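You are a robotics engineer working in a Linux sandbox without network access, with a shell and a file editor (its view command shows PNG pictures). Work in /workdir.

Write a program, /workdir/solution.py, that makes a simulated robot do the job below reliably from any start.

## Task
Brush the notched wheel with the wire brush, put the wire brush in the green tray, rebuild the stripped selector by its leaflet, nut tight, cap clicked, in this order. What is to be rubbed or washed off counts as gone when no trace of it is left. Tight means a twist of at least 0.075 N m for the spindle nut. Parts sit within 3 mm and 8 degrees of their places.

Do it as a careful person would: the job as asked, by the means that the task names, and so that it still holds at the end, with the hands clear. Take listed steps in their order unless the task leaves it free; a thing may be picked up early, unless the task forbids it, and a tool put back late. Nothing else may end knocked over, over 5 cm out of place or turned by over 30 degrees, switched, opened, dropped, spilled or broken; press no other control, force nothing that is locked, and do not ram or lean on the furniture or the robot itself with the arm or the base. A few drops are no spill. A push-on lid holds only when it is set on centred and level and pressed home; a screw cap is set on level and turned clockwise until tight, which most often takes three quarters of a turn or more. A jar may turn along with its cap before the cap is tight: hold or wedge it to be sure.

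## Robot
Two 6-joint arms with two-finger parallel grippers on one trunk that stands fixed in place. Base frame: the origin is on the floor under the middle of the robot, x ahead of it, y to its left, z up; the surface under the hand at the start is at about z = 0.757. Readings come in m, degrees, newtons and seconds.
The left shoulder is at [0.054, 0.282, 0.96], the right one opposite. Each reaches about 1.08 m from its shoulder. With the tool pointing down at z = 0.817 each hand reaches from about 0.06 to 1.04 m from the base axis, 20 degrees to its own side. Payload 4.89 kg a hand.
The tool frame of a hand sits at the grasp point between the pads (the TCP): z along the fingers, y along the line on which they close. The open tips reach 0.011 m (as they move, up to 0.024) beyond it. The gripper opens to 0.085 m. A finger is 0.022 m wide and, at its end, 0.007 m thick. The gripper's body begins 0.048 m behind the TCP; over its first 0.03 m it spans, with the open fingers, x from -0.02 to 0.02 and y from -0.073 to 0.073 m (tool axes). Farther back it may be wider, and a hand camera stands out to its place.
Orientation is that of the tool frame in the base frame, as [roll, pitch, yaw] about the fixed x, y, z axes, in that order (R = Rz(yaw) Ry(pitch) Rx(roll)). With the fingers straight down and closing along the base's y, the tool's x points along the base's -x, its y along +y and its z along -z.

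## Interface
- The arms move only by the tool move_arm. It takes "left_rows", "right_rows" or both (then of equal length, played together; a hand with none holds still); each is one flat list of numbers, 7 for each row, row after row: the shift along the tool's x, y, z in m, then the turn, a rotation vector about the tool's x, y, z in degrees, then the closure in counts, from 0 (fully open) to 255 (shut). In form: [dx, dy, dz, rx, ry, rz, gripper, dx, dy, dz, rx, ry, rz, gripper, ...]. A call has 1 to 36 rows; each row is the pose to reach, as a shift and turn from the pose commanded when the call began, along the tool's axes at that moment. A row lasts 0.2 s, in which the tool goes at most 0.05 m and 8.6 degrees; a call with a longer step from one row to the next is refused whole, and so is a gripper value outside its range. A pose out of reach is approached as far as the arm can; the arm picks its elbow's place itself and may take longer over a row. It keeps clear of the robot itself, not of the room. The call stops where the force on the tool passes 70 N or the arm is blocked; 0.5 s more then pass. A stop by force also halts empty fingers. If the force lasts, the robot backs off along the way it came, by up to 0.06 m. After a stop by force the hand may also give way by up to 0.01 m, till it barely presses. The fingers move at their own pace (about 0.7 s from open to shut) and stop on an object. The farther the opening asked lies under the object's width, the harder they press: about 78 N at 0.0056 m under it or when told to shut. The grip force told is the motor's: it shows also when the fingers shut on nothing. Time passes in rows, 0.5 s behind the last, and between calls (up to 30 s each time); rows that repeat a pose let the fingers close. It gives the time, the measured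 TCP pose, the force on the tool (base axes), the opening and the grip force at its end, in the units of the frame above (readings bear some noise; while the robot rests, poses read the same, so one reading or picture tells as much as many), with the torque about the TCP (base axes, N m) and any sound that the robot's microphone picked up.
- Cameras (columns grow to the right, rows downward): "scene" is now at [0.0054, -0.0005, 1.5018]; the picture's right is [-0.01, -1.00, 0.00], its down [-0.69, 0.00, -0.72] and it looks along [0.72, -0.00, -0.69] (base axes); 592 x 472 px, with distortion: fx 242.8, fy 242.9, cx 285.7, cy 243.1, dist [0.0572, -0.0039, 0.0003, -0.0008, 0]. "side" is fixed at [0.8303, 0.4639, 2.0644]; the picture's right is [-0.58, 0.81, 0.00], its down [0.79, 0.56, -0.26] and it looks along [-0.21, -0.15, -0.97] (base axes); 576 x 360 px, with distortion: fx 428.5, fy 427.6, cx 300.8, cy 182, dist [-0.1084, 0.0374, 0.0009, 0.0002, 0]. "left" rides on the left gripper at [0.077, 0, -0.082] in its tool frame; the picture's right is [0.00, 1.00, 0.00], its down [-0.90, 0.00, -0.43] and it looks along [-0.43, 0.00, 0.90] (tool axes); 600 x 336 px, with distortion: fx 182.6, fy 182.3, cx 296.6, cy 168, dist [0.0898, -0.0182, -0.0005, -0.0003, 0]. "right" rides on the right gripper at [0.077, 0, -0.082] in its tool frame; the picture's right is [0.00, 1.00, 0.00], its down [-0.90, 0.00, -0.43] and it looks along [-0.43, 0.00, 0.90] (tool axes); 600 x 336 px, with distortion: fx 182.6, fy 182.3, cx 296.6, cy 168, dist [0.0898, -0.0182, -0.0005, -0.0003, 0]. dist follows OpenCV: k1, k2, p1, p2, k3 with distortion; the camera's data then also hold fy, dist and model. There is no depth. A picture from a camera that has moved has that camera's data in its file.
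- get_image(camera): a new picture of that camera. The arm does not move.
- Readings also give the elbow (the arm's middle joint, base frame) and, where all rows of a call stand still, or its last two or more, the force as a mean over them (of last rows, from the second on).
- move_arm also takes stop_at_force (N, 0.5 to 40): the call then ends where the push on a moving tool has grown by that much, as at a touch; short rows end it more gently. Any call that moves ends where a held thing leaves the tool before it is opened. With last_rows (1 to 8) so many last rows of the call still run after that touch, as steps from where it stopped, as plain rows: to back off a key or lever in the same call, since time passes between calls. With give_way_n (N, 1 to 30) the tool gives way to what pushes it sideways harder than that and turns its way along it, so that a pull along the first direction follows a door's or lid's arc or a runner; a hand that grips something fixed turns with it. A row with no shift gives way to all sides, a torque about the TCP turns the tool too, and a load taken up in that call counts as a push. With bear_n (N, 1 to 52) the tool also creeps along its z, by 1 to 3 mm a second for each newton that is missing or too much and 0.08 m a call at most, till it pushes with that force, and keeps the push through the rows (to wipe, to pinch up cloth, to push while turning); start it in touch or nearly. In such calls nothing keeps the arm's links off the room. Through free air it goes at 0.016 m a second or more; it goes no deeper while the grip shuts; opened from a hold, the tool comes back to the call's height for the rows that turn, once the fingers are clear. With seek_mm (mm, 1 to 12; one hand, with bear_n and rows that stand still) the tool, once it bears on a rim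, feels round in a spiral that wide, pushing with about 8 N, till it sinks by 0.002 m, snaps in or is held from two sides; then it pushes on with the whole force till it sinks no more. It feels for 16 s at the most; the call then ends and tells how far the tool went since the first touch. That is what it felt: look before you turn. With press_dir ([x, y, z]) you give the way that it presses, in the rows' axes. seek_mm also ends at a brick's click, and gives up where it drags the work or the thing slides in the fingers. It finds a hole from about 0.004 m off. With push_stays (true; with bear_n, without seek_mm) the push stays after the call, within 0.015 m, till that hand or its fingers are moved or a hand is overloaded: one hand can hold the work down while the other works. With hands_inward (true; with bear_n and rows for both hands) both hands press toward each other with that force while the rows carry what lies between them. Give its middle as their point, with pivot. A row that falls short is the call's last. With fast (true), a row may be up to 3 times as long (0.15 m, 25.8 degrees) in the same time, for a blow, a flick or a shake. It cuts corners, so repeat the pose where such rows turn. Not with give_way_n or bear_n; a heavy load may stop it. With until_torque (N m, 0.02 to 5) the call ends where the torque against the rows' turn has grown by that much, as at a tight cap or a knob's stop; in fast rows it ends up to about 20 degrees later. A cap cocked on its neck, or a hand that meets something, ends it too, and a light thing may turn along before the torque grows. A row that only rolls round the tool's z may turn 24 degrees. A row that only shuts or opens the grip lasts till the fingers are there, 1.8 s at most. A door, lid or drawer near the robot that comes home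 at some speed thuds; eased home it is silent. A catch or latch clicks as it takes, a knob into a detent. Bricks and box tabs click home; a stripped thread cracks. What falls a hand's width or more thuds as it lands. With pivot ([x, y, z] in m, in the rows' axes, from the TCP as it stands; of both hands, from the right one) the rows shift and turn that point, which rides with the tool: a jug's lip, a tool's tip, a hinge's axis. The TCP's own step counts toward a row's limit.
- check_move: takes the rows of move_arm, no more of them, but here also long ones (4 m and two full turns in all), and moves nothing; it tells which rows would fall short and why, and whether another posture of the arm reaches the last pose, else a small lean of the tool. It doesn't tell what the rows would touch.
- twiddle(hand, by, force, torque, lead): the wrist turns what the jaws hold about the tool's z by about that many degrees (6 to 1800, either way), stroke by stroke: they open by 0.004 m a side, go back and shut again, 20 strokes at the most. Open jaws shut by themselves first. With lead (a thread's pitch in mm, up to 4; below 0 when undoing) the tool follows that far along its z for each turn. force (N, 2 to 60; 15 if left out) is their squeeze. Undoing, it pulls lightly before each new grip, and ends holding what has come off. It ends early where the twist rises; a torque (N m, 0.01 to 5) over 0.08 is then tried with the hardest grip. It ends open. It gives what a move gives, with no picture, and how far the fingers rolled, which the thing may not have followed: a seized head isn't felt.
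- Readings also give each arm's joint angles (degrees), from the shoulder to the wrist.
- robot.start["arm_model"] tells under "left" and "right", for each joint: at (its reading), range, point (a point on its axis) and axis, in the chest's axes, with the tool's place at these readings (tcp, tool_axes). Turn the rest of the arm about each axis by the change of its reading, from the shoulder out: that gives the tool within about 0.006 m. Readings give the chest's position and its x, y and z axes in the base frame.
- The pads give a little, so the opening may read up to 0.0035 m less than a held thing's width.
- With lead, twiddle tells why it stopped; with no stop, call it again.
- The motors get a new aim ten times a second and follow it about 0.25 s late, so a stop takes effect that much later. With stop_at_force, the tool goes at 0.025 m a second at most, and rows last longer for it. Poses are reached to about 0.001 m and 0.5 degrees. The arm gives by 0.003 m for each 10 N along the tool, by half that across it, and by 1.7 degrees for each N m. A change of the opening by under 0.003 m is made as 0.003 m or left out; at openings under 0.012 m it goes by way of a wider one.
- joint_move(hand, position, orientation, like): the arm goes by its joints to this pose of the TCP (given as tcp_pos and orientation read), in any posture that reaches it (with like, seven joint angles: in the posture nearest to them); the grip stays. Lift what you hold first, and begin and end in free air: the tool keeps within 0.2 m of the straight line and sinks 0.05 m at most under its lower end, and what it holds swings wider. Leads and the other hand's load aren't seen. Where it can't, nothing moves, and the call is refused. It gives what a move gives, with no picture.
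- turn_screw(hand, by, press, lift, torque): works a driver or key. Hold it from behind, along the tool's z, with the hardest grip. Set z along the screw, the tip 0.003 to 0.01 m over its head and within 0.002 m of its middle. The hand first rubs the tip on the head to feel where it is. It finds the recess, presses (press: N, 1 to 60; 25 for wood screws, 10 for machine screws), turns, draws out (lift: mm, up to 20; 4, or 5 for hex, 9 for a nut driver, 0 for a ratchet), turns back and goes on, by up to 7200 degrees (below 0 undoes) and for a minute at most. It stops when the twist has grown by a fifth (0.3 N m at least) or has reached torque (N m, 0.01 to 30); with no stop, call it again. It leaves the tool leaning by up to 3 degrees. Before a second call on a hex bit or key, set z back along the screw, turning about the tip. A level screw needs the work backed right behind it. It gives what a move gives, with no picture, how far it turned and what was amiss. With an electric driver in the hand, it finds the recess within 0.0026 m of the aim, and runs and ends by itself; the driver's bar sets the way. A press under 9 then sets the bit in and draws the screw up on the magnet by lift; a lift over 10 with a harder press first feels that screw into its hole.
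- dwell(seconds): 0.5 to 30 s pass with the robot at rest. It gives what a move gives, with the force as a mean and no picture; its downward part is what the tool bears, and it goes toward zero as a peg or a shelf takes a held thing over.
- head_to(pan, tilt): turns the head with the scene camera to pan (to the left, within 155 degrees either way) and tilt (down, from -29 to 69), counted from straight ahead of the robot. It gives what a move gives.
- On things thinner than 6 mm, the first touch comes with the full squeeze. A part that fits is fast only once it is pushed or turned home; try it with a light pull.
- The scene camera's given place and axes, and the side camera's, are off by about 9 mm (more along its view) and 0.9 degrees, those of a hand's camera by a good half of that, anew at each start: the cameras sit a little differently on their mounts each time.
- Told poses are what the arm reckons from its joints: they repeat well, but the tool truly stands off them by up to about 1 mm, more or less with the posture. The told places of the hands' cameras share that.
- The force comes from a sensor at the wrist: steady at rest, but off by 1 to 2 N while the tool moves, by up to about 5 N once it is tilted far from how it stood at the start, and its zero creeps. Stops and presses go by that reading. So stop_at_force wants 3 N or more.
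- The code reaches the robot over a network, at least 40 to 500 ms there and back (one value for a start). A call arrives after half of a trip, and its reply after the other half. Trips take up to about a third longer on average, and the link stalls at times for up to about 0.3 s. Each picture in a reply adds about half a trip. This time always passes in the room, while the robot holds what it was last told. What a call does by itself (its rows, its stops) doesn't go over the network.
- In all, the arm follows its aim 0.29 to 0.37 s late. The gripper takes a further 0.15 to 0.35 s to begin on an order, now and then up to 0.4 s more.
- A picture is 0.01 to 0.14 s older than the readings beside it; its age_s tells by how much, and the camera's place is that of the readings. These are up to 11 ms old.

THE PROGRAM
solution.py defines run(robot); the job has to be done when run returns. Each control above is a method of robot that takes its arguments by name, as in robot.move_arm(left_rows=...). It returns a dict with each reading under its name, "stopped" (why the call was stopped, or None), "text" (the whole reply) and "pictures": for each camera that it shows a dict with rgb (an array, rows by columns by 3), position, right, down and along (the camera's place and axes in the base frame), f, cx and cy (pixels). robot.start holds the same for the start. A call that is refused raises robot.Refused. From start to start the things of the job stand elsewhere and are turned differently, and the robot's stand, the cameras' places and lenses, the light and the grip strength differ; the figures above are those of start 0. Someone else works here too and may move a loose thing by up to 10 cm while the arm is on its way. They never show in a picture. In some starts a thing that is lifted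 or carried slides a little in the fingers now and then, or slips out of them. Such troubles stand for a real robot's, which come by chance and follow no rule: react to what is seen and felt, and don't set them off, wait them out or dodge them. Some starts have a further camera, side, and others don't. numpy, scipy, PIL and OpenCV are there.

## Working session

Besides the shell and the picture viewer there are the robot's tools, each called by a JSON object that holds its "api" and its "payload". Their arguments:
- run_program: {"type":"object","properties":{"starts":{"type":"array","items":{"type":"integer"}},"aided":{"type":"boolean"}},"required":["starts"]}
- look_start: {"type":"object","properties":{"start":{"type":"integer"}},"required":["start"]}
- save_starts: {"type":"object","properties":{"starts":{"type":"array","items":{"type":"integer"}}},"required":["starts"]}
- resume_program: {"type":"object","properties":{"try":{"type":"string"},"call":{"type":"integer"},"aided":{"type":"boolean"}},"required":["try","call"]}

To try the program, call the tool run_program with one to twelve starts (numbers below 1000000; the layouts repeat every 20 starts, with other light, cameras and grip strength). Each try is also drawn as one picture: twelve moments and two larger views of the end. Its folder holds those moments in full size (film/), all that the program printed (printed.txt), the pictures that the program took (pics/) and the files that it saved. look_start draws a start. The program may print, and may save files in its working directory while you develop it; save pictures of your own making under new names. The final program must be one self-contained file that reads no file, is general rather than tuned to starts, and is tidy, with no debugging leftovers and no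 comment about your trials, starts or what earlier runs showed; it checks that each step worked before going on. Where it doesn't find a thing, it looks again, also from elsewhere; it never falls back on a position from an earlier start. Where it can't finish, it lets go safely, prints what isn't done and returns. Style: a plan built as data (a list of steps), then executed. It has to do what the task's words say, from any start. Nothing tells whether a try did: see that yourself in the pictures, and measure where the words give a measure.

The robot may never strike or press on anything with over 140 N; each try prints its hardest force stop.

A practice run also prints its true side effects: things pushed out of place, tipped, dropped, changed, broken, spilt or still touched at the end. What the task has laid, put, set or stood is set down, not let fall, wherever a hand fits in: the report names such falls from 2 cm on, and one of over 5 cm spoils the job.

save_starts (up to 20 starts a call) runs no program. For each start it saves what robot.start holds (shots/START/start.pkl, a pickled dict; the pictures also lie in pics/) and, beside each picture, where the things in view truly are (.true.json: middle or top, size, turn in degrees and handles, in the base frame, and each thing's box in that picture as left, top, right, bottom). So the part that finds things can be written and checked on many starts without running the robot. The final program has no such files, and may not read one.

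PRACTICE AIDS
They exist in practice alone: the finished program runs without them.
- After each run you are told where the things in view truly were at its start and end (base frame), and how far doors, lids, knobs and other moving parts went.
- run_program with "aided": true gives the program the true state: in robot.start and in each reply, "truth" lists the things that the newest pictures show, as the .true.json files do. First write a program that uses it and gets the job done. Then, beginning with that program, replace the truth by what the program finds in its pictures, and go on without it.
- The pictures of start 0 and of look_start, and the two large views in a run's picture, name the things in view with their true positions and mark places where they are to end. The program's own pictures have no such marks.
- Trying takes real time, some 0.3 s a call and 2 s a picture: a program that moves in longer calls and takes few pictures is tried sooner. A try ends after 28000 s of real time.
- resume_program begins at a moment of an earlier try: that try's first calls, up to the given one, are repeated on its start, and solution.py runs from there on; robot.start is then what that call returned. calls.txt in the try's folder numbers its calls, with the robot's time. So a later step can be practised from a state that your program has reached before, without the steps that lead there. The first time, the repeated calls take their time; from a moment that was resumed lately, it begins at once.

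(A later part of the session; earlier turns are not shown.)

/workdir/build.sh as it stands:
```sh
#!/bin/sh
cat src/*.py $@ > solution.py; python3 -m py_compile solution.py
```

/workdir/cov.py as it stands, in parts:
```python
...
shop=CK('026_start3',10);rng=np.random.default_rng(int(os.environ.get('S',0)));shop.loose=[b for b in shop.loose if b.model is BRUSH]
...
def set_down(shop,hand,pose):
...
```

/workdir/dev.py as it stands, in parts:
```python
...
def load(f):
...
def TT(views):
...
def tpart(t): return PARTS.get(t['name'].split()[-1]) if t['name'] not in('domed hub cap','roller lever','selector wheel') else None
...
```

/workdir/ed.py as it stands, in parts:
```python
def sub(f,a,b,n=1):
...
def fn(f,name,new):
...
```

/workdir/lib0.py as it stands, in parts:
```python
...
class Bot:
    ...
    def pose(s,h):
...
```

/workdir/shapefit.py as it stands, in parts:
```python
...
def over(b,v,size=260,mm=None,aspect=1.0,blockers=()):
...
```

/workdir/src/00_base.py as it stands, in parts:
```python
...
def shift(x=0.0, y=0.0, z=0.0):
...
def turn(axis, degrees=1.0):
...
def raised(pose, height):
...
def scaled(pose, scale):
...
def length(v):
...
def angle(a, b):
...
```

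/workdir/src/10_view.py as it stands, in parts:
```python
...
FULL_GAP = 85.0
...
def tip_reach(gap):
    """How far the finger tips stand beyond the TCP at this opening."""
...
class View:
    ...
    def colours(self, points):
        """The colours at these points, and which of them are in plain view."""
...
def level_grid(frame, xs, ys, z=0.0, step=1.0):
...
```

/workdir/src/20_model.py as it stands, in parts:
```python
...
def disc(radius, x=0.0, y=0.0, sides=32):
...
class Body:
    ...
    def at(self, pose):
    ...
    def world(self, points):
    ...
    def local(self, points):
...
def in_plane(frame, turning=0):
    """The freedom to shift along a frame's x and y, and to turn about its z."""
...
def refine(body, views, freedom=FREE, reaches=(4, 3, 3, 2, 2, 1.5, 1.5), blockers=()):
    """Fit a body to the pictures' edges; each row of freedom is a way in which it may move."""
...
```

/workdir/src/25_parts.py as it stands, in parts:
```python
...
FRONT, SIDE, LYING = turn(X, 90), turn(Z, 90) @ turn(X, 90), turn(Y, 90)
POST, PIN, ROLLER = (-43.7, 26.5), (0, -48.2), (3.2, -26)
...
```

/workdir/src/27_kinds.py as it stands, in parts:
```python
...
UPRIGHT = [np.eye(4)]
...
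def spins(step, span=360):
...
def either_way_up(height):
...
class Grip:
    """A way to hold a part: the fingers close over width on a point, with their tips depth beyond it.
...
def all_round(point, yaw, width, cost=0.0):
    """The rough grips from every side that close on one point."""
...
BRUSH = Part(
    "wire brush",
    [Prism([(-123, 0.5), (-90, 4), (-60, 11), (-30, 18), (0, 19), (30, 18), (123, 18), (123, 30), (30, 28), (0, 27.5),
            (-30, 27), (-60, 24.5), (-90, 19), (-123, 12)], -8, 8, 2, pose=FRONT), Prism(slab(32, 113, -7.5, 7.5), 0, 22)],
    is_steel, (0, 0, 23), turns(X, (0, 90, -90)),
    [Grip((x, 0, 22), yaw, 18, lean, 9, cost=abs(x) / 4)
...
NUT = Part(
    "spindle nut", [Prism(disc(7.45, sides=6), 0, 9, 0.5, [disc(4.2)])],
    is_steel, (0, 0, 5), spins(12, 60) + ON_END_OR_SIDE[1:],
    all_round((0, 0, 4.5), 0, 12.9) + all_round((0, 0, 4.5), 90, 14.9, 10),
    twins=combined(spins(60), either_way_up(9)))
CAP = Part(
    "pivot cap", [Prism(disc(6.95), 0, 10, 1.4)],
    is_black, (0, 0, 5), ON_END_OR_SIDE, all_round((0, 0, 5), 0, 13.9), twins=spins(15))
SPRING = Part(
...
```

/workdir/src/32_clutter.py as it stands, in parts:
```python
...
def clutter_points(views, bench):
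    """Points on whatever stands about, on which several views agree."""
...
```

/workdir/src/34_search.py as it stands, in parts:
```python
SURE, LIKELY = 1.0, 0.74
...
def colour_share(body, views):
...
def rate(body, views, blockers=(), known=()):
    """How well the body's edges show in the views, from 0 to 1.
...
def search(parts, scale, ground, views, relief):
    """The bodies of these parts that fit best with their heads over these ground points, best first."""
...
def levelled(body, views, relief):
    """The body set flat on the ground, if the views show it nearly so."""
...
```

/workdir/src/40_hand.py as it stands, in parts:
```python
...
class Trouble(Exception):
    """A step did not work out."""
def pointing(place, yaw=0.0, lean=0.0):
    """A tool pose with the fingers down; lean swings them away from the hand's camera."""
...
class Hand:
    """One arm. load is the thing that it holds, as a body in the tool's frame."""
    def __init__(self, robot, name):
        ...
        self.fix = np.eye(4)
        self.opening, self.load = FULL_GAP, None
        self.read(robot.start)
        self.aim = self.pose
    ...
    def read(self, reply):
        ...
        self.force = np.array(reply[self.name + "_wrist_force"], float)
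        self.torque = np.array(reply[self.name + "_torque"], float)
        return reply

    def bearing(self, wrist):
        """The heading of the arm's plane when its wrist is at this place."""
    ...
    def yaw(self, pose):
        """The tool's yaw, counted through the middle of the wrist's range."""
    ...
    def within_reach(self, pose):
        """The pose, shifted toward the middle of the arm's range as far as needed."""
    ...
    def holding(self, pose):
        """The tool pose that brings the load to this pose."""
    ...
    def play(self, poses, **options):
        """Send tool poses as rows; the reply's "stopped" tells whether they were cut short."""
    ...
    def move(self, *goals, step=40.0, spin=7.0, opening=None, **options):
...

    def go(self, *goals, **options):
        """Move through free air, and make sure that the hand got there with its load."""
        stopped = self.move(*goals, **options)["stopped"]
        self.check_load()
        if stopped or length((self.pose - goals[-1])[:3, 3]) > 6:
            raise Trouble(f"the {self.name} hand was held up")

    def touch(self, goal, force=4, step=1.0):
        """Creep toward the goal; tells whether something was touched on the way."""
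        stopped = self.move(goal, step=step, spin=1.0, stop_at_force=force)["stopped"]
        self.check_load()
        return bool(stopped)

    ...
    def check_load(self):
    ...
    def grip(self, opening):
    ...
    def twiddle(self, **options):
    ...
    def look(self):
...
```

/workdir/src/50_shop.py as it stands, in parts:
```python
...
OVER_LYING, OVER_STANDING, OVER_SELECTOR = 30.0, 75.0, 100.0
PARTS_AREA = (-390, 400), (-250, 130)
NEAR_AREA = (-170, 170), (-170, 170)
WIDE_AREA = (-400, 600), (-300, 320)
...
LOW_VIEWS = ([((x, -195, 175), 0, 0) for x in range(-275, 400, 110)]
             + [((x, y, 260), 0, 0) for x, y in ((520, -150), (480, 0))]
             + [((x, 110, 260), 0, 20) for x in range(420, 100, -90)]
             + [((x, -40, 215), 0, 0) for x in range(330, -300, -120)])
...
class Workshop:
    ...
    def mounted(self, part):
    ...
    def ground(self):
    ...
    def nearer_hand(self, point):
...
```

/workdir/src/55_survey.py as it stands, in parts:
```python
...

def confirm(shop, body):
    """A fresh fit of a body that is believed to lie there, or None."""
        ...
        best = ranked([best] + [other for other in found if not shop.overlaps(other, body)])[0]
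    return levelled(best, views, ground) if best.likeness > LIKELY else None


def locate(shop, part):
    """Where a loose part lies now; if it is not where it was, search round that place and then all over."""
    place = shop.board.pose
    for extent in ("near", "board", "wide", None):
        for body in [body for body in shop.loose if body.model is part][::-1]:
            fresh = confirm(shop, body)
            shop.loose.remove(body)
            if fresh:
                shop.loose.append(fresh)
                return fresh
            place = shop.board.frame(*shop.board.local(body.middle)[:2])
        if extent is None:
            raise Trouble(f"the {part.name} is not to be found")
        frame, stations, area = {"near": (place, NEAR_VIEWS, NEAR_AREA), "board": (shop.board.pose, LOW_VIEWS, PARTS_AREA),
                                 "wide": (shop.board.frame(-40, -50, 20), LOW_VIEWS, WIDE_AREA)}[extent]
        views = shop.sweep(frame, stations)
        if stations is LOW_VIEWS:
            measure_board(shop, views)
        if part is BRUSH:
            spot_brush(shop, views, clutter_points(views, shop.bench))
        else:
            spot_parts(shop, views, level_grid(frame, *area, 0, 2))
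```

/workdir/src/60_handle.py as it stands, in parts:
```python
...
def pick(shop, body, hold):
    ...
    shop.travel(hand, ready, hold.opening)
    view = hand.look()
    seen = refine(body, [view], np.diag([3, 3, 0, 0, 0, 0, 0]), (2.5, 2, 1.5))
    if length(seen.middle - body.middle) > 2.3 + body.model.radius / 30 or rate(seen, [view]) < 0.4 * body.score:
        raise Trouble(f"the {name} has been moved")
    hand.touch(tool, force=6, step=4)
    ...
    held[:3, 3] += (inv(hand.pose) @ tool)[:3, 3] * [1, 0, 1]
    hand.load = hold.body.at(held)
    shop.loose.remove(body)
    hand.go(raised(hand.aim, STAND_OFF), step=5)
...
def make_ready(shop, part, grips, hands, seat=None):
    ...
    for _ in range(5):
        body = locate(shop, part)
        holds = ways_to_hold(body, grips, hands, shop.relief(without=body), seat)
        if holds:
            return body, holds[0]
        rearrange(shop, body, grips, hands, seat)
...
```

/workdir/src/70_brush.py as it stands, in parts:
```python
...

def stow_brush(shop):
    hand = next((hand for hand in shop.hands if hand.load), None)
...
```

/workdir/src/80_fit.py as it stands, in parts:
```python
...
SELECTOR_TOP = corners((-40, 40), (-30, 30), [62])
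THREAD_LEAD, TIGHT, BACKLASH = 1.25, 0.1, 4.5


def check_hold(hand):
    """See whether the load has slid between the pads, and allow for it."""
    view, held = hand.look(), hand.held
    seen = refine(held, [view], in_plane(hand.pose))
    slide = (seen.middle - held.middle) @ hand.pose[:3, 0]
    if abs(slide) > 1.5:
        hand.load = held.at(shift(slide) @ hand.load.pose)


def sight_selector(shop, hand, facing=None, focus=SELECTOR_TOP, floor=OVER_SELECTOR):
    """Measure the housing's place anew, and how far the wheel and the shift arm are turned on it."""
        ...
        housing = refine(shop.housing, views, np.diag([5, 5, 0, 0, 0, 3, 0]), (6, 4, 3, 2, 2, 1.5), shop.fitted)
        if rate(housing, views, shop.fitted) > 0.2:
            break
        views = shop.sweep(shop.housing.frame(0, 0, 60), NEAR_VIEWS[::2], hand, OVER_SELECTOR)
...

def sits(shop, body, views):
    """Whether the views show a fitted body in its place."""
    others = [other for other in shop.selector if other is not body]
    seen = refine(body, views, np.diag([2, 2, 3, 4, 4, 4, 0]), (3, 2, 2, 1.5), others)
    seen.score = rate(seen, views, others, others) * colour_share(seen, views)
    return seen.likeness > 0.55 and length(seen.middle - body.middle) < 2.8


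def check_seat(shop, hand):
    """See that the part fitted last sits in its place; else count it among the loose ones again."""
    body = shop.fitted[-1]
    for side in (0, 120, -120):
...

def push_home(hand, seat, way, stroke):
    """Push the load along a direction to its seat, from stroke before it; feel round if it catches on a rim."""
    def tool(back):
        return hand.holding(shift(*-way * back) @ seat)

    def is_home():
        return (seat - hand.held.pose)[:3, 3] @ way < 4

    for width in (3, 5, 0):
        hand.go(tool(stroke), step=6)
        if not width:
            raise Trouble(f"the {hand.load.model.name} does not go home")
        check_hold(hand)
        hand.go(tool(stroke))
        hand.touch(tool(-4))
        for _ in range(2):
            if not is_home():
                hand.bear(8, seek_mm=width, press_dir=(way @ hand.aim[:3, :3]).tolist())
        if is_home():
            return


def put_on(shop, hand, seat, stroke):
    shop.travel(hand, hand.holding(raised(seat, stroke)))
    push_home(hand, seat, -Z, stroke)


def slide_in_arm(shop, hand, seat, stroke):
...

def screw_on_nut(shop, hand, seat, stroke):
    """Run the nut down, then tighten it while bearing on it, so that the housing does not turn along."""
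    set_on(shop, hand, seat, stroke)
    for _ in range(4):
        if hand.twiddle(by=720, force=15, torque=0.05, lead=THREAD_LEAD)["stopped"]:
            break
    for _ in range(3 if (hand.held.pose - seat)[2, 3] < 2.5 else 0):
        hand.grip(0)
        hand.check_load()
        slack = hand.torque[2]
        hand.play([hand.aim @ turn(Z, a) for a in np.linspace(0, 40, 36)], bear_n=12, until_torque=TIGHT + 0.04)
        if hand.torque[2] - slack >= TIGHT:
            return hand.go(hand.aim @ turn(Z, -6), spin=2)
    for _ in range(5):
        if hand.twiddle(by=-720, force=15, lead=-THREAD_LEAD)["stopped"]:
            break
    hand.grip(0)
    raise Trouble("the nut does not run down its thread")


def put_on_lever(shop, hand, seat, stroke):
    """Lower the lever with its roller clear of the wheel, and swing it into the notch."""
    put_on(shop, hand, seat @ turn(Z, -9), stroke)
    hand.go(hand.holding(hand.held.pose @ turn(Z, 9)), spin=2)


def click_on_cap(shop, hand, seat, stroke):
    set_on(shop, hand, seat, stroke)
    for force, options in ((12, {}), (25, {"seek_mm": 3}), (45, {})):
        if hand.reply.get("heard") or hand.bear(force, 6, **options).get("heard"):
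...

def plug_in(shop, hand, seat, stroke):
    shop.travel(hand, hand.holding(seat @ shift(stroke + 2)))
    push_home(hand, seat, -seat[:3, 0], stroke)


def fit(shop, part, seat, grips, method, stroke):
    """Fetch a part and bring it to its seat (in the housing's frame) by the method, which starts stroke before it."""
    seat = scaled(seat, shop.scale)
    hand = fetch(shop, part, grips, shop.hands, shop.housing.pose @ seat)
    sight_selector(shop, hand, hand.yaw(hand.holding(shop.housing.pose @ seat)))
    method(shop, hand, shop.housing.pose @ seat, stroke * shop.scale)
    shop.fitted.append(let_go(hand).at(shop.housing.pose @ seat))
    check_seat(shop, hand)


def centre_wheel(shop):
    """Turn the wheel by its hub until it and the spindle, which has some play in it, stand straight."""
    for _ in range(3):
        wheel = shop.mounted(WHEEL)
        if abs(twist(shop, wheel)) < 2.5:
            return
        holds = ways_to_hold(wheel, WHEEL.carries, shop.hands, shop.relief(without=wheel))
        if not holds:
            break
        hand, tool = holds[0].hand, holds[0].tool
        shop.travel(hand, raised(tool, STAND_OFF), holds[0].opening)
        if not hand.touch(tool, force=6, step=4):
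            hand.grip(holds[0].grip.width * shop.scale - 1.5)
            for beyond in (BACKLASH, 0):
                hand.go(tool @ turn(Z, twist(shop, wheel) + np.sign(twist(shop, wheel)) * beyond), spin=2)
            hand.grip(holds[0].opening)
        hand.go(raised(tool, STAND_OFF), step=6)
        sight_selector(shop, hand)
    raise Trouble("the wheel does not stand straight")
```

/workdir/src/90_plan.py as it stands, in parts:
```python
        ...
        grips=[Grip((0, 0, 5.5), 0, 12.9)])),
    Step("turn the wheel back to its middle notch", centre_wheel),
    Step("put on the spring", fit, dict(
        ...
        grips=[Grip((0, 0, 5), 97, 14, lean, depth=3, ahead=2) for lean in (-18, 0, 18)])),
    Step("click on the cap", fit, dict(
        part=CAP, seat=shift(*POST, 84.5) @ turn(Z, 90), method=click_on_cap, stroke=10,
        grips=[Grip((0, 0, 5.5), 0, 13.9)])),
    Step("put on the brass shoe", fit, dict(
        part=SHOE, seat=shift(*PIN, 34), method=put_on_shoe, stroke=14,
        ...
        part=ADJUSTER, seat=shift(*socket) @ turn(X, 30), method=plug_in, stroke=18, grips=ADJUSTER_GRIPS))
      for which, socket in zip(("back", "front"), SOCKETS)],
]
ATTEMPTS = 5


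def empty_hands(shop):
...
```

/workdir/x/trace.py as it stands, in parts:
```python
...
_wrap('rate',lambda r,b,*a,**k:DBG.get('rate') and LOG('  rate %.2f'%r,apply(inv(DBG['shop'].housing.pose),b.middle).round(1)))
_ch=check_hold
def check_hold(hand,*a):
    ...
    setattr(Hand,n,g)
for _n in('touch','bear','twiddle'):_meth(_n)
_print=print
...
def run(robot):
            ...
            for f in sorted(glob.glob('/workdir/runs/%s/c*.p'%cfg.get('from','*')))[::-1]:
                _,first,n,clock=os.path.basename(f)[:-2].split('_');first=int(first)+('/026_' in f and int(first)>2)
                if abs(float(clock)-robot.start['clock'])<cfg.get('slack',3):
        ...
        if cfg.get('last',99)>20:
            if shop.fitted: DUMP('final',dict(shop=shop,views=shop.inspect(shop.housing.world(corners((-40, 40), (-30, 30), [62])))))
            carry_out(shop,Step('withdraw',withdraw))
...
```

View /workdir/v/a.png

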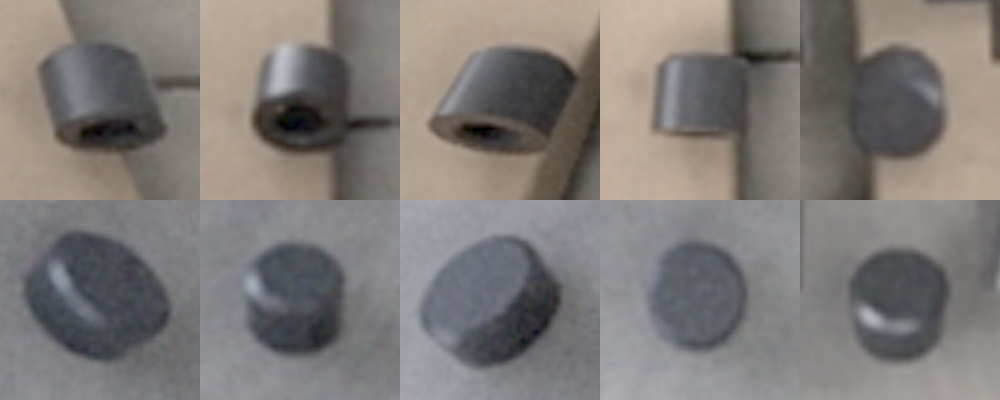

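```bash
cd /workdir
cat > t.py <<'E'
from ed import *
sub('40','''        self.opening, self.load = FULL_GAP, None
''','''        self.opening, self.load, self.heard_snap = FULL_GAP, None, False
''')
sub('40','''        self.torque = np.array(reply[self.name + "_torque"], float)
''','''        self.torque = np.array(reply[self.name + "_torque"], float)
        self.heard_snap |= "snap" in (reply.get("heard") or "")
''')
fn('40','go','''
    def go(self, *goals, **options):
        """Move through free air, and make sure that the hand got there with its load."""
        for way in (goals, goals[-1:]):
            stopped = self.move(*way, **options)["stopped"]
            self.check_load()
            miss = length((self.pose - goals[-1])[:3, 3])
            if stopped or miss < 3:
                break
        if stopped or miss > 6:
            raise Trouble(f"the {self.name} hand was held up")
''')
fn('40','bear','''
    def feel_round(self, width):
        """Bear down lightly and feel round for a hole."""
        self.play([self.aim] * 3, bear_n=8, seek_mm=width, press_dir=(-Z @ self.aim[:3, :3]).tolist())
        self.check_load()

    def press_until_snap(self, limit):
        """Push down harder and harder, giving way to the sides, and ease off again."""
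        slack, way = self.force, np.zeros(3)
        while not self.heard_snap and self.force[2] - slack[2] < limit and way[2] > -36:
            step = np.r_[0.15 * (self.force - slack)[:2], -2]
            self.play([shift(*step) @ self.aim])
            way += step
        self.move(shift(*-way) @ self.aim, step=6)
''')
fn('80','check_hold','''
def check_hold(hand):
    """See that the load has not slid between the pads, and allow for a slight shift."""
    view, held = hand.look(), hand.held
    seen = refine(held, [view], in_plane(hand.pose))
    slide = (seen.middle - held.middle) @ hand.pose[:3, 0]
    if abs(slide) > 2.8 + held.model.radius / 40 or rate(seen, [view]) < 0.11:
        raise Trouble(f"the {held.model.name} has slid in the fingers")
    hand.load = held.at(shift(slide / 2) @ hand.load.pose)
''')
fn('80','sits','''
def sits(shop, body, views):
    """Whether the views show a fitted body in its place."""
    others = [other for other in shop.selector if other is not body]
    for spin in spins(15, 60) if body.model is NUT else UPRIGHT:
        seen = refine(body.at(body.pose @ spin), views, np.diag([2, 2, 3, 4, 4, 4, 0]), (3, 2, 2, 1.5), others)
        seen.score = rate(seen, views, others, others) * colour_share(seen, views)
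        if seen.likeness > 0.55 and length(seen.middle - body.middle) < 2.8:
            return True
    return False
''')
fn('80','push_home','''
def push_home(hand, seat, way, stroke):
    """Push the load along a direction to its seat, from stroke before it.

    If it catches on a rim, feel round; as that would shift the housing when pushing sideways, try again beside then.
    """
    def rest_of_way():
        return (seat - hand.held.pose)[:3, 3] @ way

    def start(aside):
        return hand.holding(shift(*aside - way * stroke) @ seat)

    downward, across = way[2] < -0.5, np.cross(way, Z)
    for aside in [0 * Z] * 2 if downward else [0 * Z, across, -across, Z, -Z]:
        hand.go(start(aside), step=6)
        check_hold(hand)
        hand.go(start(aside))
        for width in (0, 0, 3, 4) if downward else (0, 0):
            if width:
                hand.feel_round(width)
            if rest_of_way() > 2:
                hand.touch(shift(*way * (rest_of_way() + 3)) @ hand.aim, force=4 if downward else 3)
            if rest_of_way() < 2 + width / 3:
                return
    hand.go(start(aside), step=6)
    raise Trouble(f"the {hand.load.model.name} does not go home")
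''')
fn('80','set_on','')
fn('80','screw_on_nut','''
def screw_on_nut(shop, hand, seat, stroke):
    """Run the nut down, then tighten it while bearing on it, so that the housing does not turn along."""
    shop.travel(hand, hand.holding(raised(seat, stroke)))
    check_hold(hand)
    hand.go(hand.holding(raised(seat, stroke)))
    hand.touch(hand.holding(seat))
    rolled = 0
    for _ in range(4):
        reply = hand.twiddle(by=720, force=15, torque=0.05, lead=THREAD_LEAD)
        rolled += reply["fingers rolled"]
        if reply["stopped"]:
            break
    if rolled > 3.5 * 360:
        hand.grip(0)
        hand.check_load()
        reply = hand.play([hand.aim @ turn(Z, a) for a in np.linspace(0, 50, 36)], bear_n=12, until_torque=TIGHT)
        if "torque" in (reply["stopped"] or ""):
            return hand.go(hand.aim @ turn(Z, -6), spin=2)
    for _ in range(5):
        if hand.twiddle(by=-720, force=15, lead=-THREAD_LEAD)["stopped"]:
            break
    hand.grip(0)
    raise Trouble("the nut does not run down its thread")
''')
sub('80','THREAD_LEAD, TIGHT, BACKLASH = 1.25, 0.1, 4.5','THREAD_LEAD, TIGHT, BACKLASH = 1.25, 0.14, 4.5')
fn('80','put_on_lever','''
def put_on_lever(shop, hand, seat, stroke):
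    """Lower the lever with its roller clear of the wheel, and swing it into the notch, just over the teeth."""
    put_on(shop, hand, seat @ turn(Z, -9), stroke)
    lifted = raised(hand.held.pose, 2.5)
    hand.go(hand.holding(lifted))
    hand.go(hand.holding(lifted @ turn(Z, 9)), spin=2)
    hand.touch(raised(hand.aim, -2), force=3)
''')
fn('80','click_on_cap','')
fn('80','plug_in','''
def plug_in(shop, hand, seat, stroke):
    """Slide an adjuster into its socket, and feel that the socket bears it."""
    shop.travel(hand, hand.holding(seat @ shift(stroke + 2)))
    push_home(hand, seat, -seat[:3, 0], stroke)
    if not hand.touch(raised(hand.aim, -4), force=3, step=0.5):
        hand.go(hand.holding(seat @ shift(stroke + 2)), step=6)
        raise Trouble("the cable adjuster missed its socket")
''')
open('/workdir/src/80_fit.py','a').write('''

def click_cap(shop):
    """Press on the cap with shut fingers, unless it has clicked already."""
    if any(hand.heard_snap for hand in shop.hands):
        return
    hand = shop.nearer_hand(shop.mounted(CAP).middle)
    sight_selector(shop, hand)
    top = shop.mounted(CAP).world((0, 0, 10))
    tool = pointing(top + tip_reach(0) * Z, hand.bearing(top))
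    shop.travel(hand, raised(tool, STAND_OFF), 0)
    hand.go(raised(tool, 8), step=6)
    if hand.touch(raised(tool, -4)):
        hand.press_until_snap(55)
    hand.go(raised(tool, STAND_OFF), step=6)
    if not hand.heard_snap:
        raise Trouble("the cap did not click")
''')
sub('90','''    Step("click on the cap", fit, dict(
        part=CAP, seat=shift(*POST, 84.5) @ turn(Z, 90), method=click_on_cap, stroke=10,
        grips=[Grip((0, 0, 5.5), 0, 13.9)])),
''','''    Step("put on the cap", fit, dict(
        part=CAP, seat=shift(*POST, 85) @ turn(Z, 90), method=put_on, stroke=10,
        grips=[Grip((0, 0, 5.5), 0, 13.9)])),
    Step("press the cap until it clicks", click_cap),
''')
sub('27','all_round((0, 0, 5), 0, 13.9), twins=spins(15))','all_round((0, 0, 5), 0, 13.9), twins=spins(15), rests=UPRIGHT + [FRONT])')
sub('55','''def confirm(shop, body):''','''def bore_darkness(cap, views):
    """How much darker than its rim the middle of the cap's lower end is; below 0 for a closed end, 0 if unseen."""
    ratios = [np.median(view.colours(cap.world(np.c_[disc(4.8), np.zeros(32)]))[0])
              / (np.median(view.colours(cap.world(np.c_[disc(1.5), np.zeros(32)]))[0]) + 1)
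              for view in views if angle(cap.middle - view.eye, cap.pose[:3, 2]) < 68]
    return np.median(ratios) - 1.2 if ratios else 0


def confirm(shop, body):''')
sub('55','''    return levelled(best, views, ground) if best.likeness > LIKELY else None
''','''    if part is CAP:
        best = max((best.at(best.pose @ scaled(way, best.scale)) for way in either_way_up(10)), key=lambda cap: bore_darkness(cap, views))
    return levelled(best, views, ground) if best.likeness > LIKELY else None
''')
sub('/workdir/x/trace.py',"for _n in('touch','bear','twiddle'):_meth(_n)","""for _n in('touch','feel_round','twiddle'):_meth(_n)
_pl=Hand.play
def _play(h,poses,**k):
    r=_pl(h,poses,**k)
    if length(h.force)>9 or 'until_torque' in k: LOG('   force',h.force,h.torque,'z %.1f'%h.pose[2,3])
    return r
Hand.play=_play""")
E
python3 t.py; cat > t.py <<'E'
from dev import *
d=UNDUMP('runs/027_start1/s0693.p');shop=d['shop']
b=search([CAP],shop.scale,d['ground'],d['views'],shop.ground())[0]
print([bore_darkness(b.at(b.pose@scaled(w,b.scale)),d['views']) for w in either_way_up(10)])
for f in sorted(glob.glob('runs/02[57]_*/s0*.p')):
    d=UNDUMP(f)
    if CAP not in d['parts']: continue
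    t=[t for t in TT(d['views']) if tpart(t) is CAP and length(d['ground']-t['c']).min()<8]
    if t:
        b=search([CAP],d['shop'].scale,d['ground'],d['views'],d['shop'].ground())[0];print(f[5:16],'%.2f'%bore_darkness(b.at(b.pose@scaled(either_way_up(10)[1],b.scale)),d['views']),end='; ')
E
python3 t.py; python3 cov.py cap 2>&1 | tail -8
```

```text
[np.float32(1.4077408), 0]
025_start10 -0.20; 025_start16 -0.21; 025_start17 -0.23; 025_start19 -0.24; 025_start3/ -0.22; 025_start8/ -0.23; 027_start0/ -0.21; 027_start1/ -0.21; 027_start16 -0.22; 027_start19 -0.23; 027_start3/ -0.23; 027_start3/ -0.21; 027_start3/ -0.22; cap 0 free l w13.9 c41 t60 >t30 d7; OK 2s
cap 0 edge l w13.9 c43 t50 >t40 d9; OK 1s
```

```bash
cd /workdir && cat > t.py <<'E'
from ed import *
fn('55','locate','''
def locate(shop, part):
    """A loose part as it lies now, or None; if it is not where it was, search round that place and then all over."""
    place = shop.board.pose
    for extent in ("near", "board", "wide", None):
        for body in [body for body in shop.loose if body.model is part][::-1]:
            fresh = confirm(shop, body)
            shop.loose.remove(body)
            if fresh:
                shop.loose.append(fresh)
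                return fresh
            place = shop.board.frame(*shop.board.local(body.middle)[:2])
        if extent is None:
            return None
        frame, stations, area = {"near": (place, NEAR_VIEWS, NEAR_AREA), "board": (shop.board.pose, LOW_VIEWS, PARTS_AREA),
                                 "wide": (shop.board.frame(-40, -50, 20), LOW_VIEWS, WIDE_AREA)}[extent]
        views = shop.sweep(frame, stations)
        if stations is LOW_VIEWS:
            measure_board(shop, views)
        if part is BRUSH:
            spot_brush(shop, views, clutter_points(views, shop.bench))
        else:
            spot_parts(shop, views, level_grid(frame, *area, 0, 2))


def is_still_there(body, view, blockers=()):
    seen = refine(body, [view], np.diag([3, 3, 0, 0, 0, 0, 0]), (2.5, 2, 1.5), blockers)
    return length(seen.middle - body.middle) < 2.3 + body.model.radius / 30 and rate(seen, [view], blockers) > 0.4 * body.score
''')
sub('60','''    view = hand.look()
    seen = refine(body, [view], np.diag([3, 3, 0, 0, 0, 0, 0]), (2.5, 2, 1.5))
    if length(seen.middle - body.middle) > 2.3 + body.model.radius / 30 or rate(seen, [view]) < 0.4 * body.score:
''','''    if not is_still_there(body, hand.look()):
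''')
sub('60','''    hand.load = hold.body.at(held)
''','''    hand.load, hand.heard_snap = hold.body.at(held), False
''')
sub('60','''        body = locate(shop, part)
''','''        body = locate(shop, part)
        if not body:
            raise Trouble(f"the {part.name} is not to be found")
''')
fn('70','stow_brush','''
def brush_is_stowed(shop):
    brush = locate(shop, BRUSH)
    return brush and np.all(np.abs(shop.tray.local(brush.world(BRUSH.vertices))) < (148, 38, 42))


def stow_brush(shop):
    hand = next((hand for hand in shop.hands if hand.load), None)
    if not hand and brush_is_stowed(shop):
        return
    hand = hand or fetch(shop, BRUSH, BRUSH_GRIPS, [shop.nearer_hand(shop.tray.middle)])
    if not sight_tray(shop, shop.inspect(shop.tray.feelers, hand)):
        raise Trouble("the green tray is not in sight")
    check_hold(hand)
    set_down(shop, hand, over_tray(shop, hand))
    if not brush_is_stowed(shop):
        raise Trouble("the brush does not lie in the tray")
''')
sub('80','''        if rate(housing, views, shop.fitted) > 0.2:
''','''        shop.housing.score = rate(housing, views, shop.fitted)
        if shop.housing.score > 0.2:
''')
fn('80','check_seat','''
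def is_seen_seated(shop, hand):
    """Whether the part fitted last shows in its place, from one side or another."""
    body = shop.fitted[-1]
    focus, bearing = shop.housing.local(body.feelers), hand.bearing(body.middle)
    looks = (sight_selector(shop, hand, bearing + side, focus, OVER_LYING) for side in (0, 120, -120))
    return any(sits(shop, shop.fitted[-1], views) for views in looks)
''')
sub('80','''            if rest_of_way() > 2:
                hand.touch(shift(*way * (rest_of_way() + 3)) @ hand.aim, force=4 if downward else 3)
''','''            if rest_of_way() > 2 and not hand.touch(shift(*way * (rest_of_way() + 5)) @ hand.aim, force=3 + downward) and downward:
                hand.go(start(aside), step=6)
                raise Trouble(f"the {hand.load.model.name} missed its place")
''')
fn('80','fit','''
def fit(shop, part, seat, grips, method, stroke):
    """Fetch a part and bring it to its seat (in the housing's frame) by the method, which starts stroke before it."""
    seat = scaled(seat, shop.scale)
    body, hold = make_ready(shop, part, grips, shop.hands, shop.housing.pose @ seat)
    hand = hold.hand
    facing = hand.yaw(hold.tool_at(shop.housing.pose @ seat))
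    sight_selector(shop, hand, facing)
    pick(shop, body, hold)
    above = hand.within_reach(hand.holding(shop.housing.pose @ raised(seat, OVER_SELECTOR + 15 - seat[2, 3])))
    if not is_still_there(shop.housing, shop.look_from(hand, above, OVER_LYING), shop.fitted):
        sight_selector(shop, hand, facing)
    try:
        method(shop, hand, shop.housing.pose @ seat, stroke * shop.scale)
    except Trouble:
        if not hand.lost_load or part is NUT:
            raise
    fell = hand.lost_load
    shop.fitted.append(let_go(hand).at(shop.housing.pose @ seat))
    if not is_seen_seated(shop, hand):
        body = shop.fitted.pop()
        if fell:
            shop.loose.append(body)
        if fell or locate(shop, part):
            raise Trouble(f"the {part.name} does not sit in its place")
        # It was felt to go home, and it lies nowhere else.
        shop.fitted.append(body)
''')
sub('80','def centre_wheel(shop):','def centre_wheel(shop, tolerance):')
sub('80','if abs(twist(shop, wheel)) < 2.5:','if abs(twist(shop, wheel)) < tolerance:')
sub('90','middle notch", centre_wheel),','middle notch", centre_wheel, dict(tolerance=2.5)),')
sub('90','''SOCKETS)],
]
ATTEMPTS = 5''','''SOCKETS)],
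    Step("see that the wheel still stands straight", centre_wheel, dict(tolerance=5)),
    Step("see that the wire brush is still in the green tray", stow_brush),
]
ATTEMPTS = 7''')
sub('/workdir/x/trace.py',"first=int(first)+('/026_' in f and int(first)>2)","first=int(first)+('/027_' in f and int(first)>12)")
sub('/workdir/x/trace.py','''            if shop.fitted: DUMP(''','''            carry_out(shop,Step('empty',empty_hands))
            if shop.fitted: DUMP(''')
open('/workdir/x/trace.py','a').write('''_wrap('is_still_there',lambda r,b,*a:r or LOG('  NOT THERE',b.model.name))
''')
E
python3 t.py; ./build.sh x/dbg.py x/trace.py; cat cov.py | head -40; grep -h "fingers rolled" runs/01[56]*/*.txt | head -2 | cut -c1-200; df -h . | tail -1; du -sh runs
```

```text
# offline coverage of regrasp planning
exec(open('dev.py').read())
shop=CK('026_start3',10);rng=np.random.default_rng(int(os.environ.get('S',0)));shop.loose=[b for b in shop.loose if b.model is BRUSH]
c=shop.board.local(shop.clutter);shop.clutter=shop.clutter[((np.abs(c[:,0]-10)>350)|(c[:,1]>100))&(KDTree(shop.clutter).query_ball_point(shop.clutter,15,return_length=True)>9)]
G={s.details['part']:(s.details['grips'],shop.hands,shop.housing.pose@scaled(s.details['seat'],shop.scale)) for s in PLAN if 'part' in s.details};G[BRUSH]=(BRUSH_GRIPS,[shop.right],None)
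out=[]
def locate(shop,part): return next(b for b in shop.loose if b.model is part)
def pick(shop,body,hold):
    hold.hand.load=hold.body.at(inv(hold.tool)@hold.body.pose);hold.hand.gap=hold.grip.width;hold.hand.reply={'stopped':None};shop.loose.remove(body);out.append('%s w%g c%.0f t%.0f'%(hold.hand.name[0],hold.grip.width,hold.cost,angle(hold.tool[:3,2],-Z)))
def set_down(shop,hand,pose):
    t=hand.holding(pose);out.append('>t%.0f d%.0f;'%(angle(t[:3,2],-Z),max(0,-hand.clearance(t,hand.gap,shop.relief(),0))));b=hand.load.at(pose);hand.load=None
    if b.model is LEVER and abs(pose[2,2])<.1: b=shop.ground().rested(b.at(pose@turn(Z,5.5*np.sign(-pose[2,0]))))
    shop.loose.append(b)
def pass_over(shop,giver,grip,pose):
    t=shop.other(giver);b=giver.load.at(pose);t.load=b.at(inv(grip.tool(b))@pose);t.gap=grip.width;t.reply={'stopped':None};giver.load=None;out.append('PASS');return t
A=ALONG_LEVER[0]
O={'lever':[turn(X,-18)@A,turn(Y,90)@turn(Z,5.5)@A,turn(Y,-90)@turn(Z,-5.5)@A,turn(X,12)@turn(Y,180)@A],'arm':[np.eye(4),turn(Y,90)@turn(Z,6),turn(X,-8)@turn(Y,180)],'spindle':[LYING,LYING@turn(Z,60)],'shoe':[FRONT,LYING],'nut':[FRONT],'cap':[FRONT],'spring':[FRONT],'adjuster':[np.eye(4),LYING],'wheel':[turn(X,180)],'brush':turns(X,(90,-90))}
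for n in sys.argv[1:]:
  p=PARTS[n]
  for i,o in enumerate(O[n]):
    for where in os.environ.get('WH','free edge').split():
        b=Body(p,shop.board.frame(rng.uniform(-250,250),-100 if p is not BRUSH else -230)@turn(Z,rng.uniform(0,360) if p is not BRUSH else 10)@o@shift(*-p.middle),shop.scale)
        if where=='edge': b=b.at(shift(*shop.board.pose[:3,1]*(-145.5-shop.board.local(b.feelers)[:,1].max())*shop.scale)@b.pose)
        b=b.at(raised(b.pose,shop.ground().lift(b.world(p.skin))));shop.loose=[b];out.clear();t0=time.time();shop.left.load=shop.right.load=None
        try: make_ready(shop,p,*G[p]);out.append('OK')
        except Trouble as e: out.append('!!'+str(e))
        print(n,i,where,*out,'%.0fs'%(time.time()-t0),flush=True)
tw [-0.79  1.28 88.1 ] [ -0.11  -0.35 109.74] gap 20.0 F [0.3 0.1 0.5] T [-0.01  0.04  0.01] t 214.2 fingers rolled: 1060.0 | strokes: 7
fingers rolled: 1060.0 | strokes: 7 None ['stopped', 'text', 'clock', 'chest position', 'chest axes', 'head pan, tilt', 'fingers rolled', 'strokes', 'truth', 'pictures']
/dev/vda        252G  6.4G   75G   8% /
4.9G	runs
```

```bash
cd /workdir && sed -i 's/rolled += reply\["fingers rolled"\]/rolled += float(reply["fingers rolled"])/' src/80_fit.py; sed -i "s/'cap':\[FRONT\]/'cap':[FRONT,turn(X,180)]/" cov.py; python3 cov.py cap; ./build.sh x/dbg.py x/trace.py; python3 -m pyflakes solution.py 2>&1 | head; ls runs/027_start3/c_* runs/027_start16/c_*| tr '\n' ' '; echo '{"cap":260,"from":"027_*"}' > cfg.json
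```

```text
cap 0 free l w13.9 c41 t60 >t30 d7; OK 2s
cap 0 edge l w13.9 c43 t50 >t40 d9; OK 1s
cap 1 free l w13.5704 c35 t0 >t0 d0; l w13.5712 c33 t0 >t0 d0; l w13.572 c33 t0 >t0 d0; l w13.5727 c33 t0 >t0 d0; l w13.5735 c33 t0 >t0 d0; !!the pivot cap does not come to lie right 28s
cap 1 edge l w13.8125 c36 t0 >t0 d0; r w13.8007 c33 t0 >t0 d0; r w13.8011 c33 t0 >t0 d0; r w13.8014 c33 t0 >t0 d0; r w13.8017 c33 t0 >t0 d0; !!the pivot cap does not come to lie right 24s
python3.13: No module named pyflakes
runs/027_start16/c_10_501_1089.3.p runs/027_start16/c_11_562_1185.4.p runs/027_start16/c_12_625_1287.0.p runs/027_start16/c_13_667_1341.8.p runs/027_start16/c_14_730_1433.4.p runs/027_start16/c_15_788_1531.8.p runs/027_start16/c_16_859_1624.0.p runs/027_start16/c_1_55_96.7.p runs/027_start16/c_2_188_364.0.p runs/027_start16/c_3_270_561.0.p runs/027_start16/c_4_278_579.2.p runs/027_start16/c_5_306_623.1.p runs/027_start16/c_6_351_687.6.p runs/027_start16/c_7_393_752.7.p runs/027_start16/c_8_435_824.5.p runs/027_start16/c_9_484_1066.3.p runs/027_start3/c_10_548_1179.5.p runs/027_start3/c_11_589_1237.8.p runs/027_start3/c_12_674_1414.1.p runs/027_start3/c_13_788_1613.4.p runs/027_start3/c_1_55_99.3.p runs/027_start3/c_2_195_387.8.p runs/027_start3/c_3_297_615.1.p runs/027_start3/c_4_305_633.9.p runs/027_start3/c_5_333_681.1.p runs/027_start3/c_6_399_797.9.p runs/027_start3/c_7_440_856.4.p runs/027_start3/c_8_482_927.9.p runs/027_start3/c_9_530_1155.2.p 
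```

```bash
cd /workdir && sed -i 's/rests=UPRIGHT + \[FRONT\])/rests=UPRIGHT + [LYING])/' src/27_kinds.py; python3 cov.py cap; ./build.sh x/dbg.py x/trace.py; cat > lint.py <<'E'
import ast,builtins,symtable,re
src=''.join(open(f).read() for f in sorted(__import__('glob').glob('/workdir/src/*.py')))
top=symtable.symtable(src,'s','exec');G={s.get_name() for s in top.get_symbols() if s.is_assigned() or s.is_imported()}
def walk(t):
    for s in t.get_symbols():
        if s.is_global() and s.is_referenced() and s.get_name() not in G and not hasattr(builtins,s.get_name()): print('undefined',s.get_name(),t.get_name())
    for c in t.get_children(): walk(c)
walk(top)
names=G|{n.name for n in ast.walk(ast.parse(src)) if isinstance(n,ast.FunctionDef)}
print('unused',[n for n in names if len(re.findall(r'\b%s\b'%n,src))<2])
print('lines',src.count('\n'),'longest',max(map(len,src.split('\n'))))
E
python3 lint.py
```

```text
cap 0 free l w13.9 c41 t60 >t30 d7; OK 2s
cap 0 edge l w13.9 c43 t50 >t40 d9; OK 1s
cap 1 free l w13.9 c49 t60 >t30 d5; r w13.9 c40 t60 >t30 d7; OK 7s
cap 1 edge r w13.9 c63 t60 >t30 d5; l w13.9 c40 t60 >t30 d7; OK 3s
unused ['on_level']
lines 2342 longest 138
```

{"api": "resume_program", "payload": {"try": "027_start3", "call": 482, "aided": true}}

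```text
start 3: the program ran to its end; ended at 928 s after 0 calls; force stops 0; side effects: none; picture: runs/028_start3/film.png
truly, at the start (base frame, m): wire brush middle [0.928, -0.037, 0.771], turned 17.0 degrees; notched wheel middle [0.735, 0.131, 0.782], turned 90.0 degrees; green tray top [0.693, -0.242, 0.761], turned -77.0 degrees; shift arm middle [0.583, 0.364, 0.769], turned -173.0 degrees; selector spindle middle [0.742, 0.055, 0.797], turned -90.0 degrees; lever spring middle [0.797, 0.45, 0.764], turned -85.0 degrees; detent lever middle [0.581, 0.241, 0.765], turned -160.0 degrees; brass shoe middle [0.63, 0.26, 0.771], turned 89.0 degrees; cable adjuster middle [0.638, 0.06, 0.771], turned 0.0 degrees; cable adjuster middle [0.637, -0.001, 0.771], turned 0.0 degrees; spindle nut middle [0.671, 0.335, 0.77], turned 129.0 degrees; black pivot cap middle [0.691, 0.421, 0.771], turned -155.0 degrees; green tray middle [0.693, -0.242, 0.764], turned -77.0 degrees; selector parts board middle [0.69, 0.245, 0.771], turned -90.0 degrees; selector housing middle [0.734, 0.254, 0.809], turned -90.0 degrees; piston middle [0.599, -0.465, 0.787], turned -60.0 degrees
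truly, at the end (base frame, m): wire brush middle [0.693, -0.242, 0.775], turned -76.0 degrees; notched wheel middle [0.733, 0.254, 0.836], turned -90.0 degrees; green tray top [0.693, -0.242, 0.761], turned -77.0 degrees; shift arm middle [0.713, 0.254, 0.799], turned -90.0 degrees; detent lever middle [0.581, 0.241, 0.765], turned -160.0 degrees; brass shoe middle [0.63, 0.26, 0.771], turned 89.0 degrees; cable adjuster middle [0.638, 0.06, 0.771], turned 0.0 degrees; cable adjuster middle [0.637, -0.001, 0.771], turned 0.0 degrees; spindle nut middle [0.671, 0.335, 0.77], turned 129.0 degrees; black pivot cap middle [0.691, 0.421, 0.771], turned -155.0 degrees; selector housing middle [0.734, 0.254, 0.809], turned -90.0 degrees; selector parts board middle [0.69, 0.245, 0.771], turned -90.0 degrees; domed hub cap middle [1.014, 0.145, 0.796], turned -90.0 degrees; flywheel side crankcase middle [0.991, 0.211, 0.786], turned -90.0 degrees; selector wheel middle [0.958, 0.465, 0.803], turned to 0.0 degrees (shut -36.0, open 36.0); gear selector middle [0.963, 0.466, 0.785], turned -70.0 degrees
truly, parts that move: roller lever turns from 0 (shut) to 18 (open) degrees: 0 at the start, 0 to 0 on the way, 0 at the end; selector wheel turns from -36 (shut) to 36 (open) degrees: 0 at the start, 0 to 0 on the way, 0 at the end
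```

```bash
cd /workdir && cat runs/028_start3/log.txt
```

```text
[482|0|c1] resumed /workdir/runs/027_start3/c_8_482_927.9.p
[482|0|c1] CRASH Traceback (most recent call last):
  File "solution.py", line 2469, in run
    for h in shop.hands: h.read(robot.start)
                         ~~~~~~^^^^^^^^^^^^^
  File "solution.py", line 1184, in read
    self.heard_snap |= "snap" in (reply.get("heard") or "")
    ^^^^^^^^^^^^^^^
AttributeError: 'Hand' object has no attribute 'heard_snap'
```

```bash
cd /workdir && echo "Hand.heard_snap=False" >> x/trace.py; python3 - <<'E'
from ed import *
fn('10','on_level','')
E
./build.sh x/dbg.py x/trace.py
```

```text
(no output)
```

{"api": "resume_program", "payload": {"try": "027_start3", "call": 482, "aided": true}}

```text
start 3: the program ran to its end; ended at 1760 s after 427 calls; force stops 0; side effects: none; picture: runs/029_start3/film.png
truly, at the start (base frame, m): wire brush middle [0.928, -0.037, 0.771], turned 17.0 degrees; notched wheel middle [0.735, 0.131, 0.782], turned 90.0 degrees; green tray top [0.693, -0.242, 0.761], turned -77.0 degrees; shift arm middle [0.583, 0.364, 0.769], turned -173.0 degrees; selector spindle middle [0.742, 0.055, 0.797], turned -90.0 degrees; lever spring middle [0.797, 0.45, 0.764], turned -85.0 degrees; detent lever middle [0.581, 0.241, 0.765], turned -160.0 degrees; brass shoe middle [0.63, 0.26, 0.771], turned 89.0 degrees; cable adjuster middle [0.638, 0.06, 0.771], turned 0.0 degrees; cable adjuster middle [0.637, -0.001, 0.771], turned 0.0 degrees; spindle nut middle [0.671, 0.335, 0.77], turned 129.0 degrees; black pivot cap middle [0.691, 0.421, 0.771], turned -155.0 degrees; green tray middle [0.693, -0.242, 0.764], turned -77.0 degrees; selector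 parts board middle [0.69, 0.245, 0.771], turned -90.0 degrees; selector housing middle [0.734, 0.254, 0.809], turned -90.0 degrees; piston middle [0.599, -0.465, 0.787], turned -60.0 degrees
truly, at the end (base frame, m): wire brush middle [0.693, -0.242, 0.775], turned -76.0 degrees; notched wheel middle [0.733, 0.254, 0.836], turned -91.0 degrees; green tray top [0.693, -0.242, 0.761], turned -77.0 degrees; shift arm middle [0.713, 0.255, 0.799], turned -91.0 degrees; selector spindle middle [0.733, 0.255, 0.821], turned -91.0 degrees; lever spring middle [0.758, 0.297, 0.831], turned -22.0 degrees; detent lever middle [0.747, 0.297, 0.836], turned -93.0 degrees; brass shoe middle [0.688, 0.255, 0.803], turned 90.0 degrees; cable adjuster middle [0.762, 0.196, 0.832], turned -1.0 degrees; cable adjuster middle [0.742, 0.196, 0.832], turned -1.0 degrees; spindle nut middle [0.733, 0.255, 0.849], turned 85.0 degrees; black pivot cap middle [0.758, 0.297, 0.851], turned -168.0 degrees; piston middle [0.599, -0.465, 0.787], turned -60.0 degrees; stator plate middle [0.584, -0.55, 0.767], turned -80.0 degrees; grease tin lid middle [0.518, -0.795, 0.805], turned -90.0 degrees
truly, parts that move: selector wheel turns from -36 (shut) to 36 (open) degrees: 0 at the start, 0 to 0 on the way, 0 at the end; roller lever turns from 0 (shut) to 18 (open) degrees: 0 at the start, 0 to 0 on the way, 0 at the end; lever roller turns from 0 (shut) to 360 (open) degrees: 0 at the start, 0 to 0 on the way, 0 at the end; degreaser spray trigger turns from 0 (shut) to 20 (open) degrees: -0 at the start, -0 to -0 on the way, -0 at the end
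```

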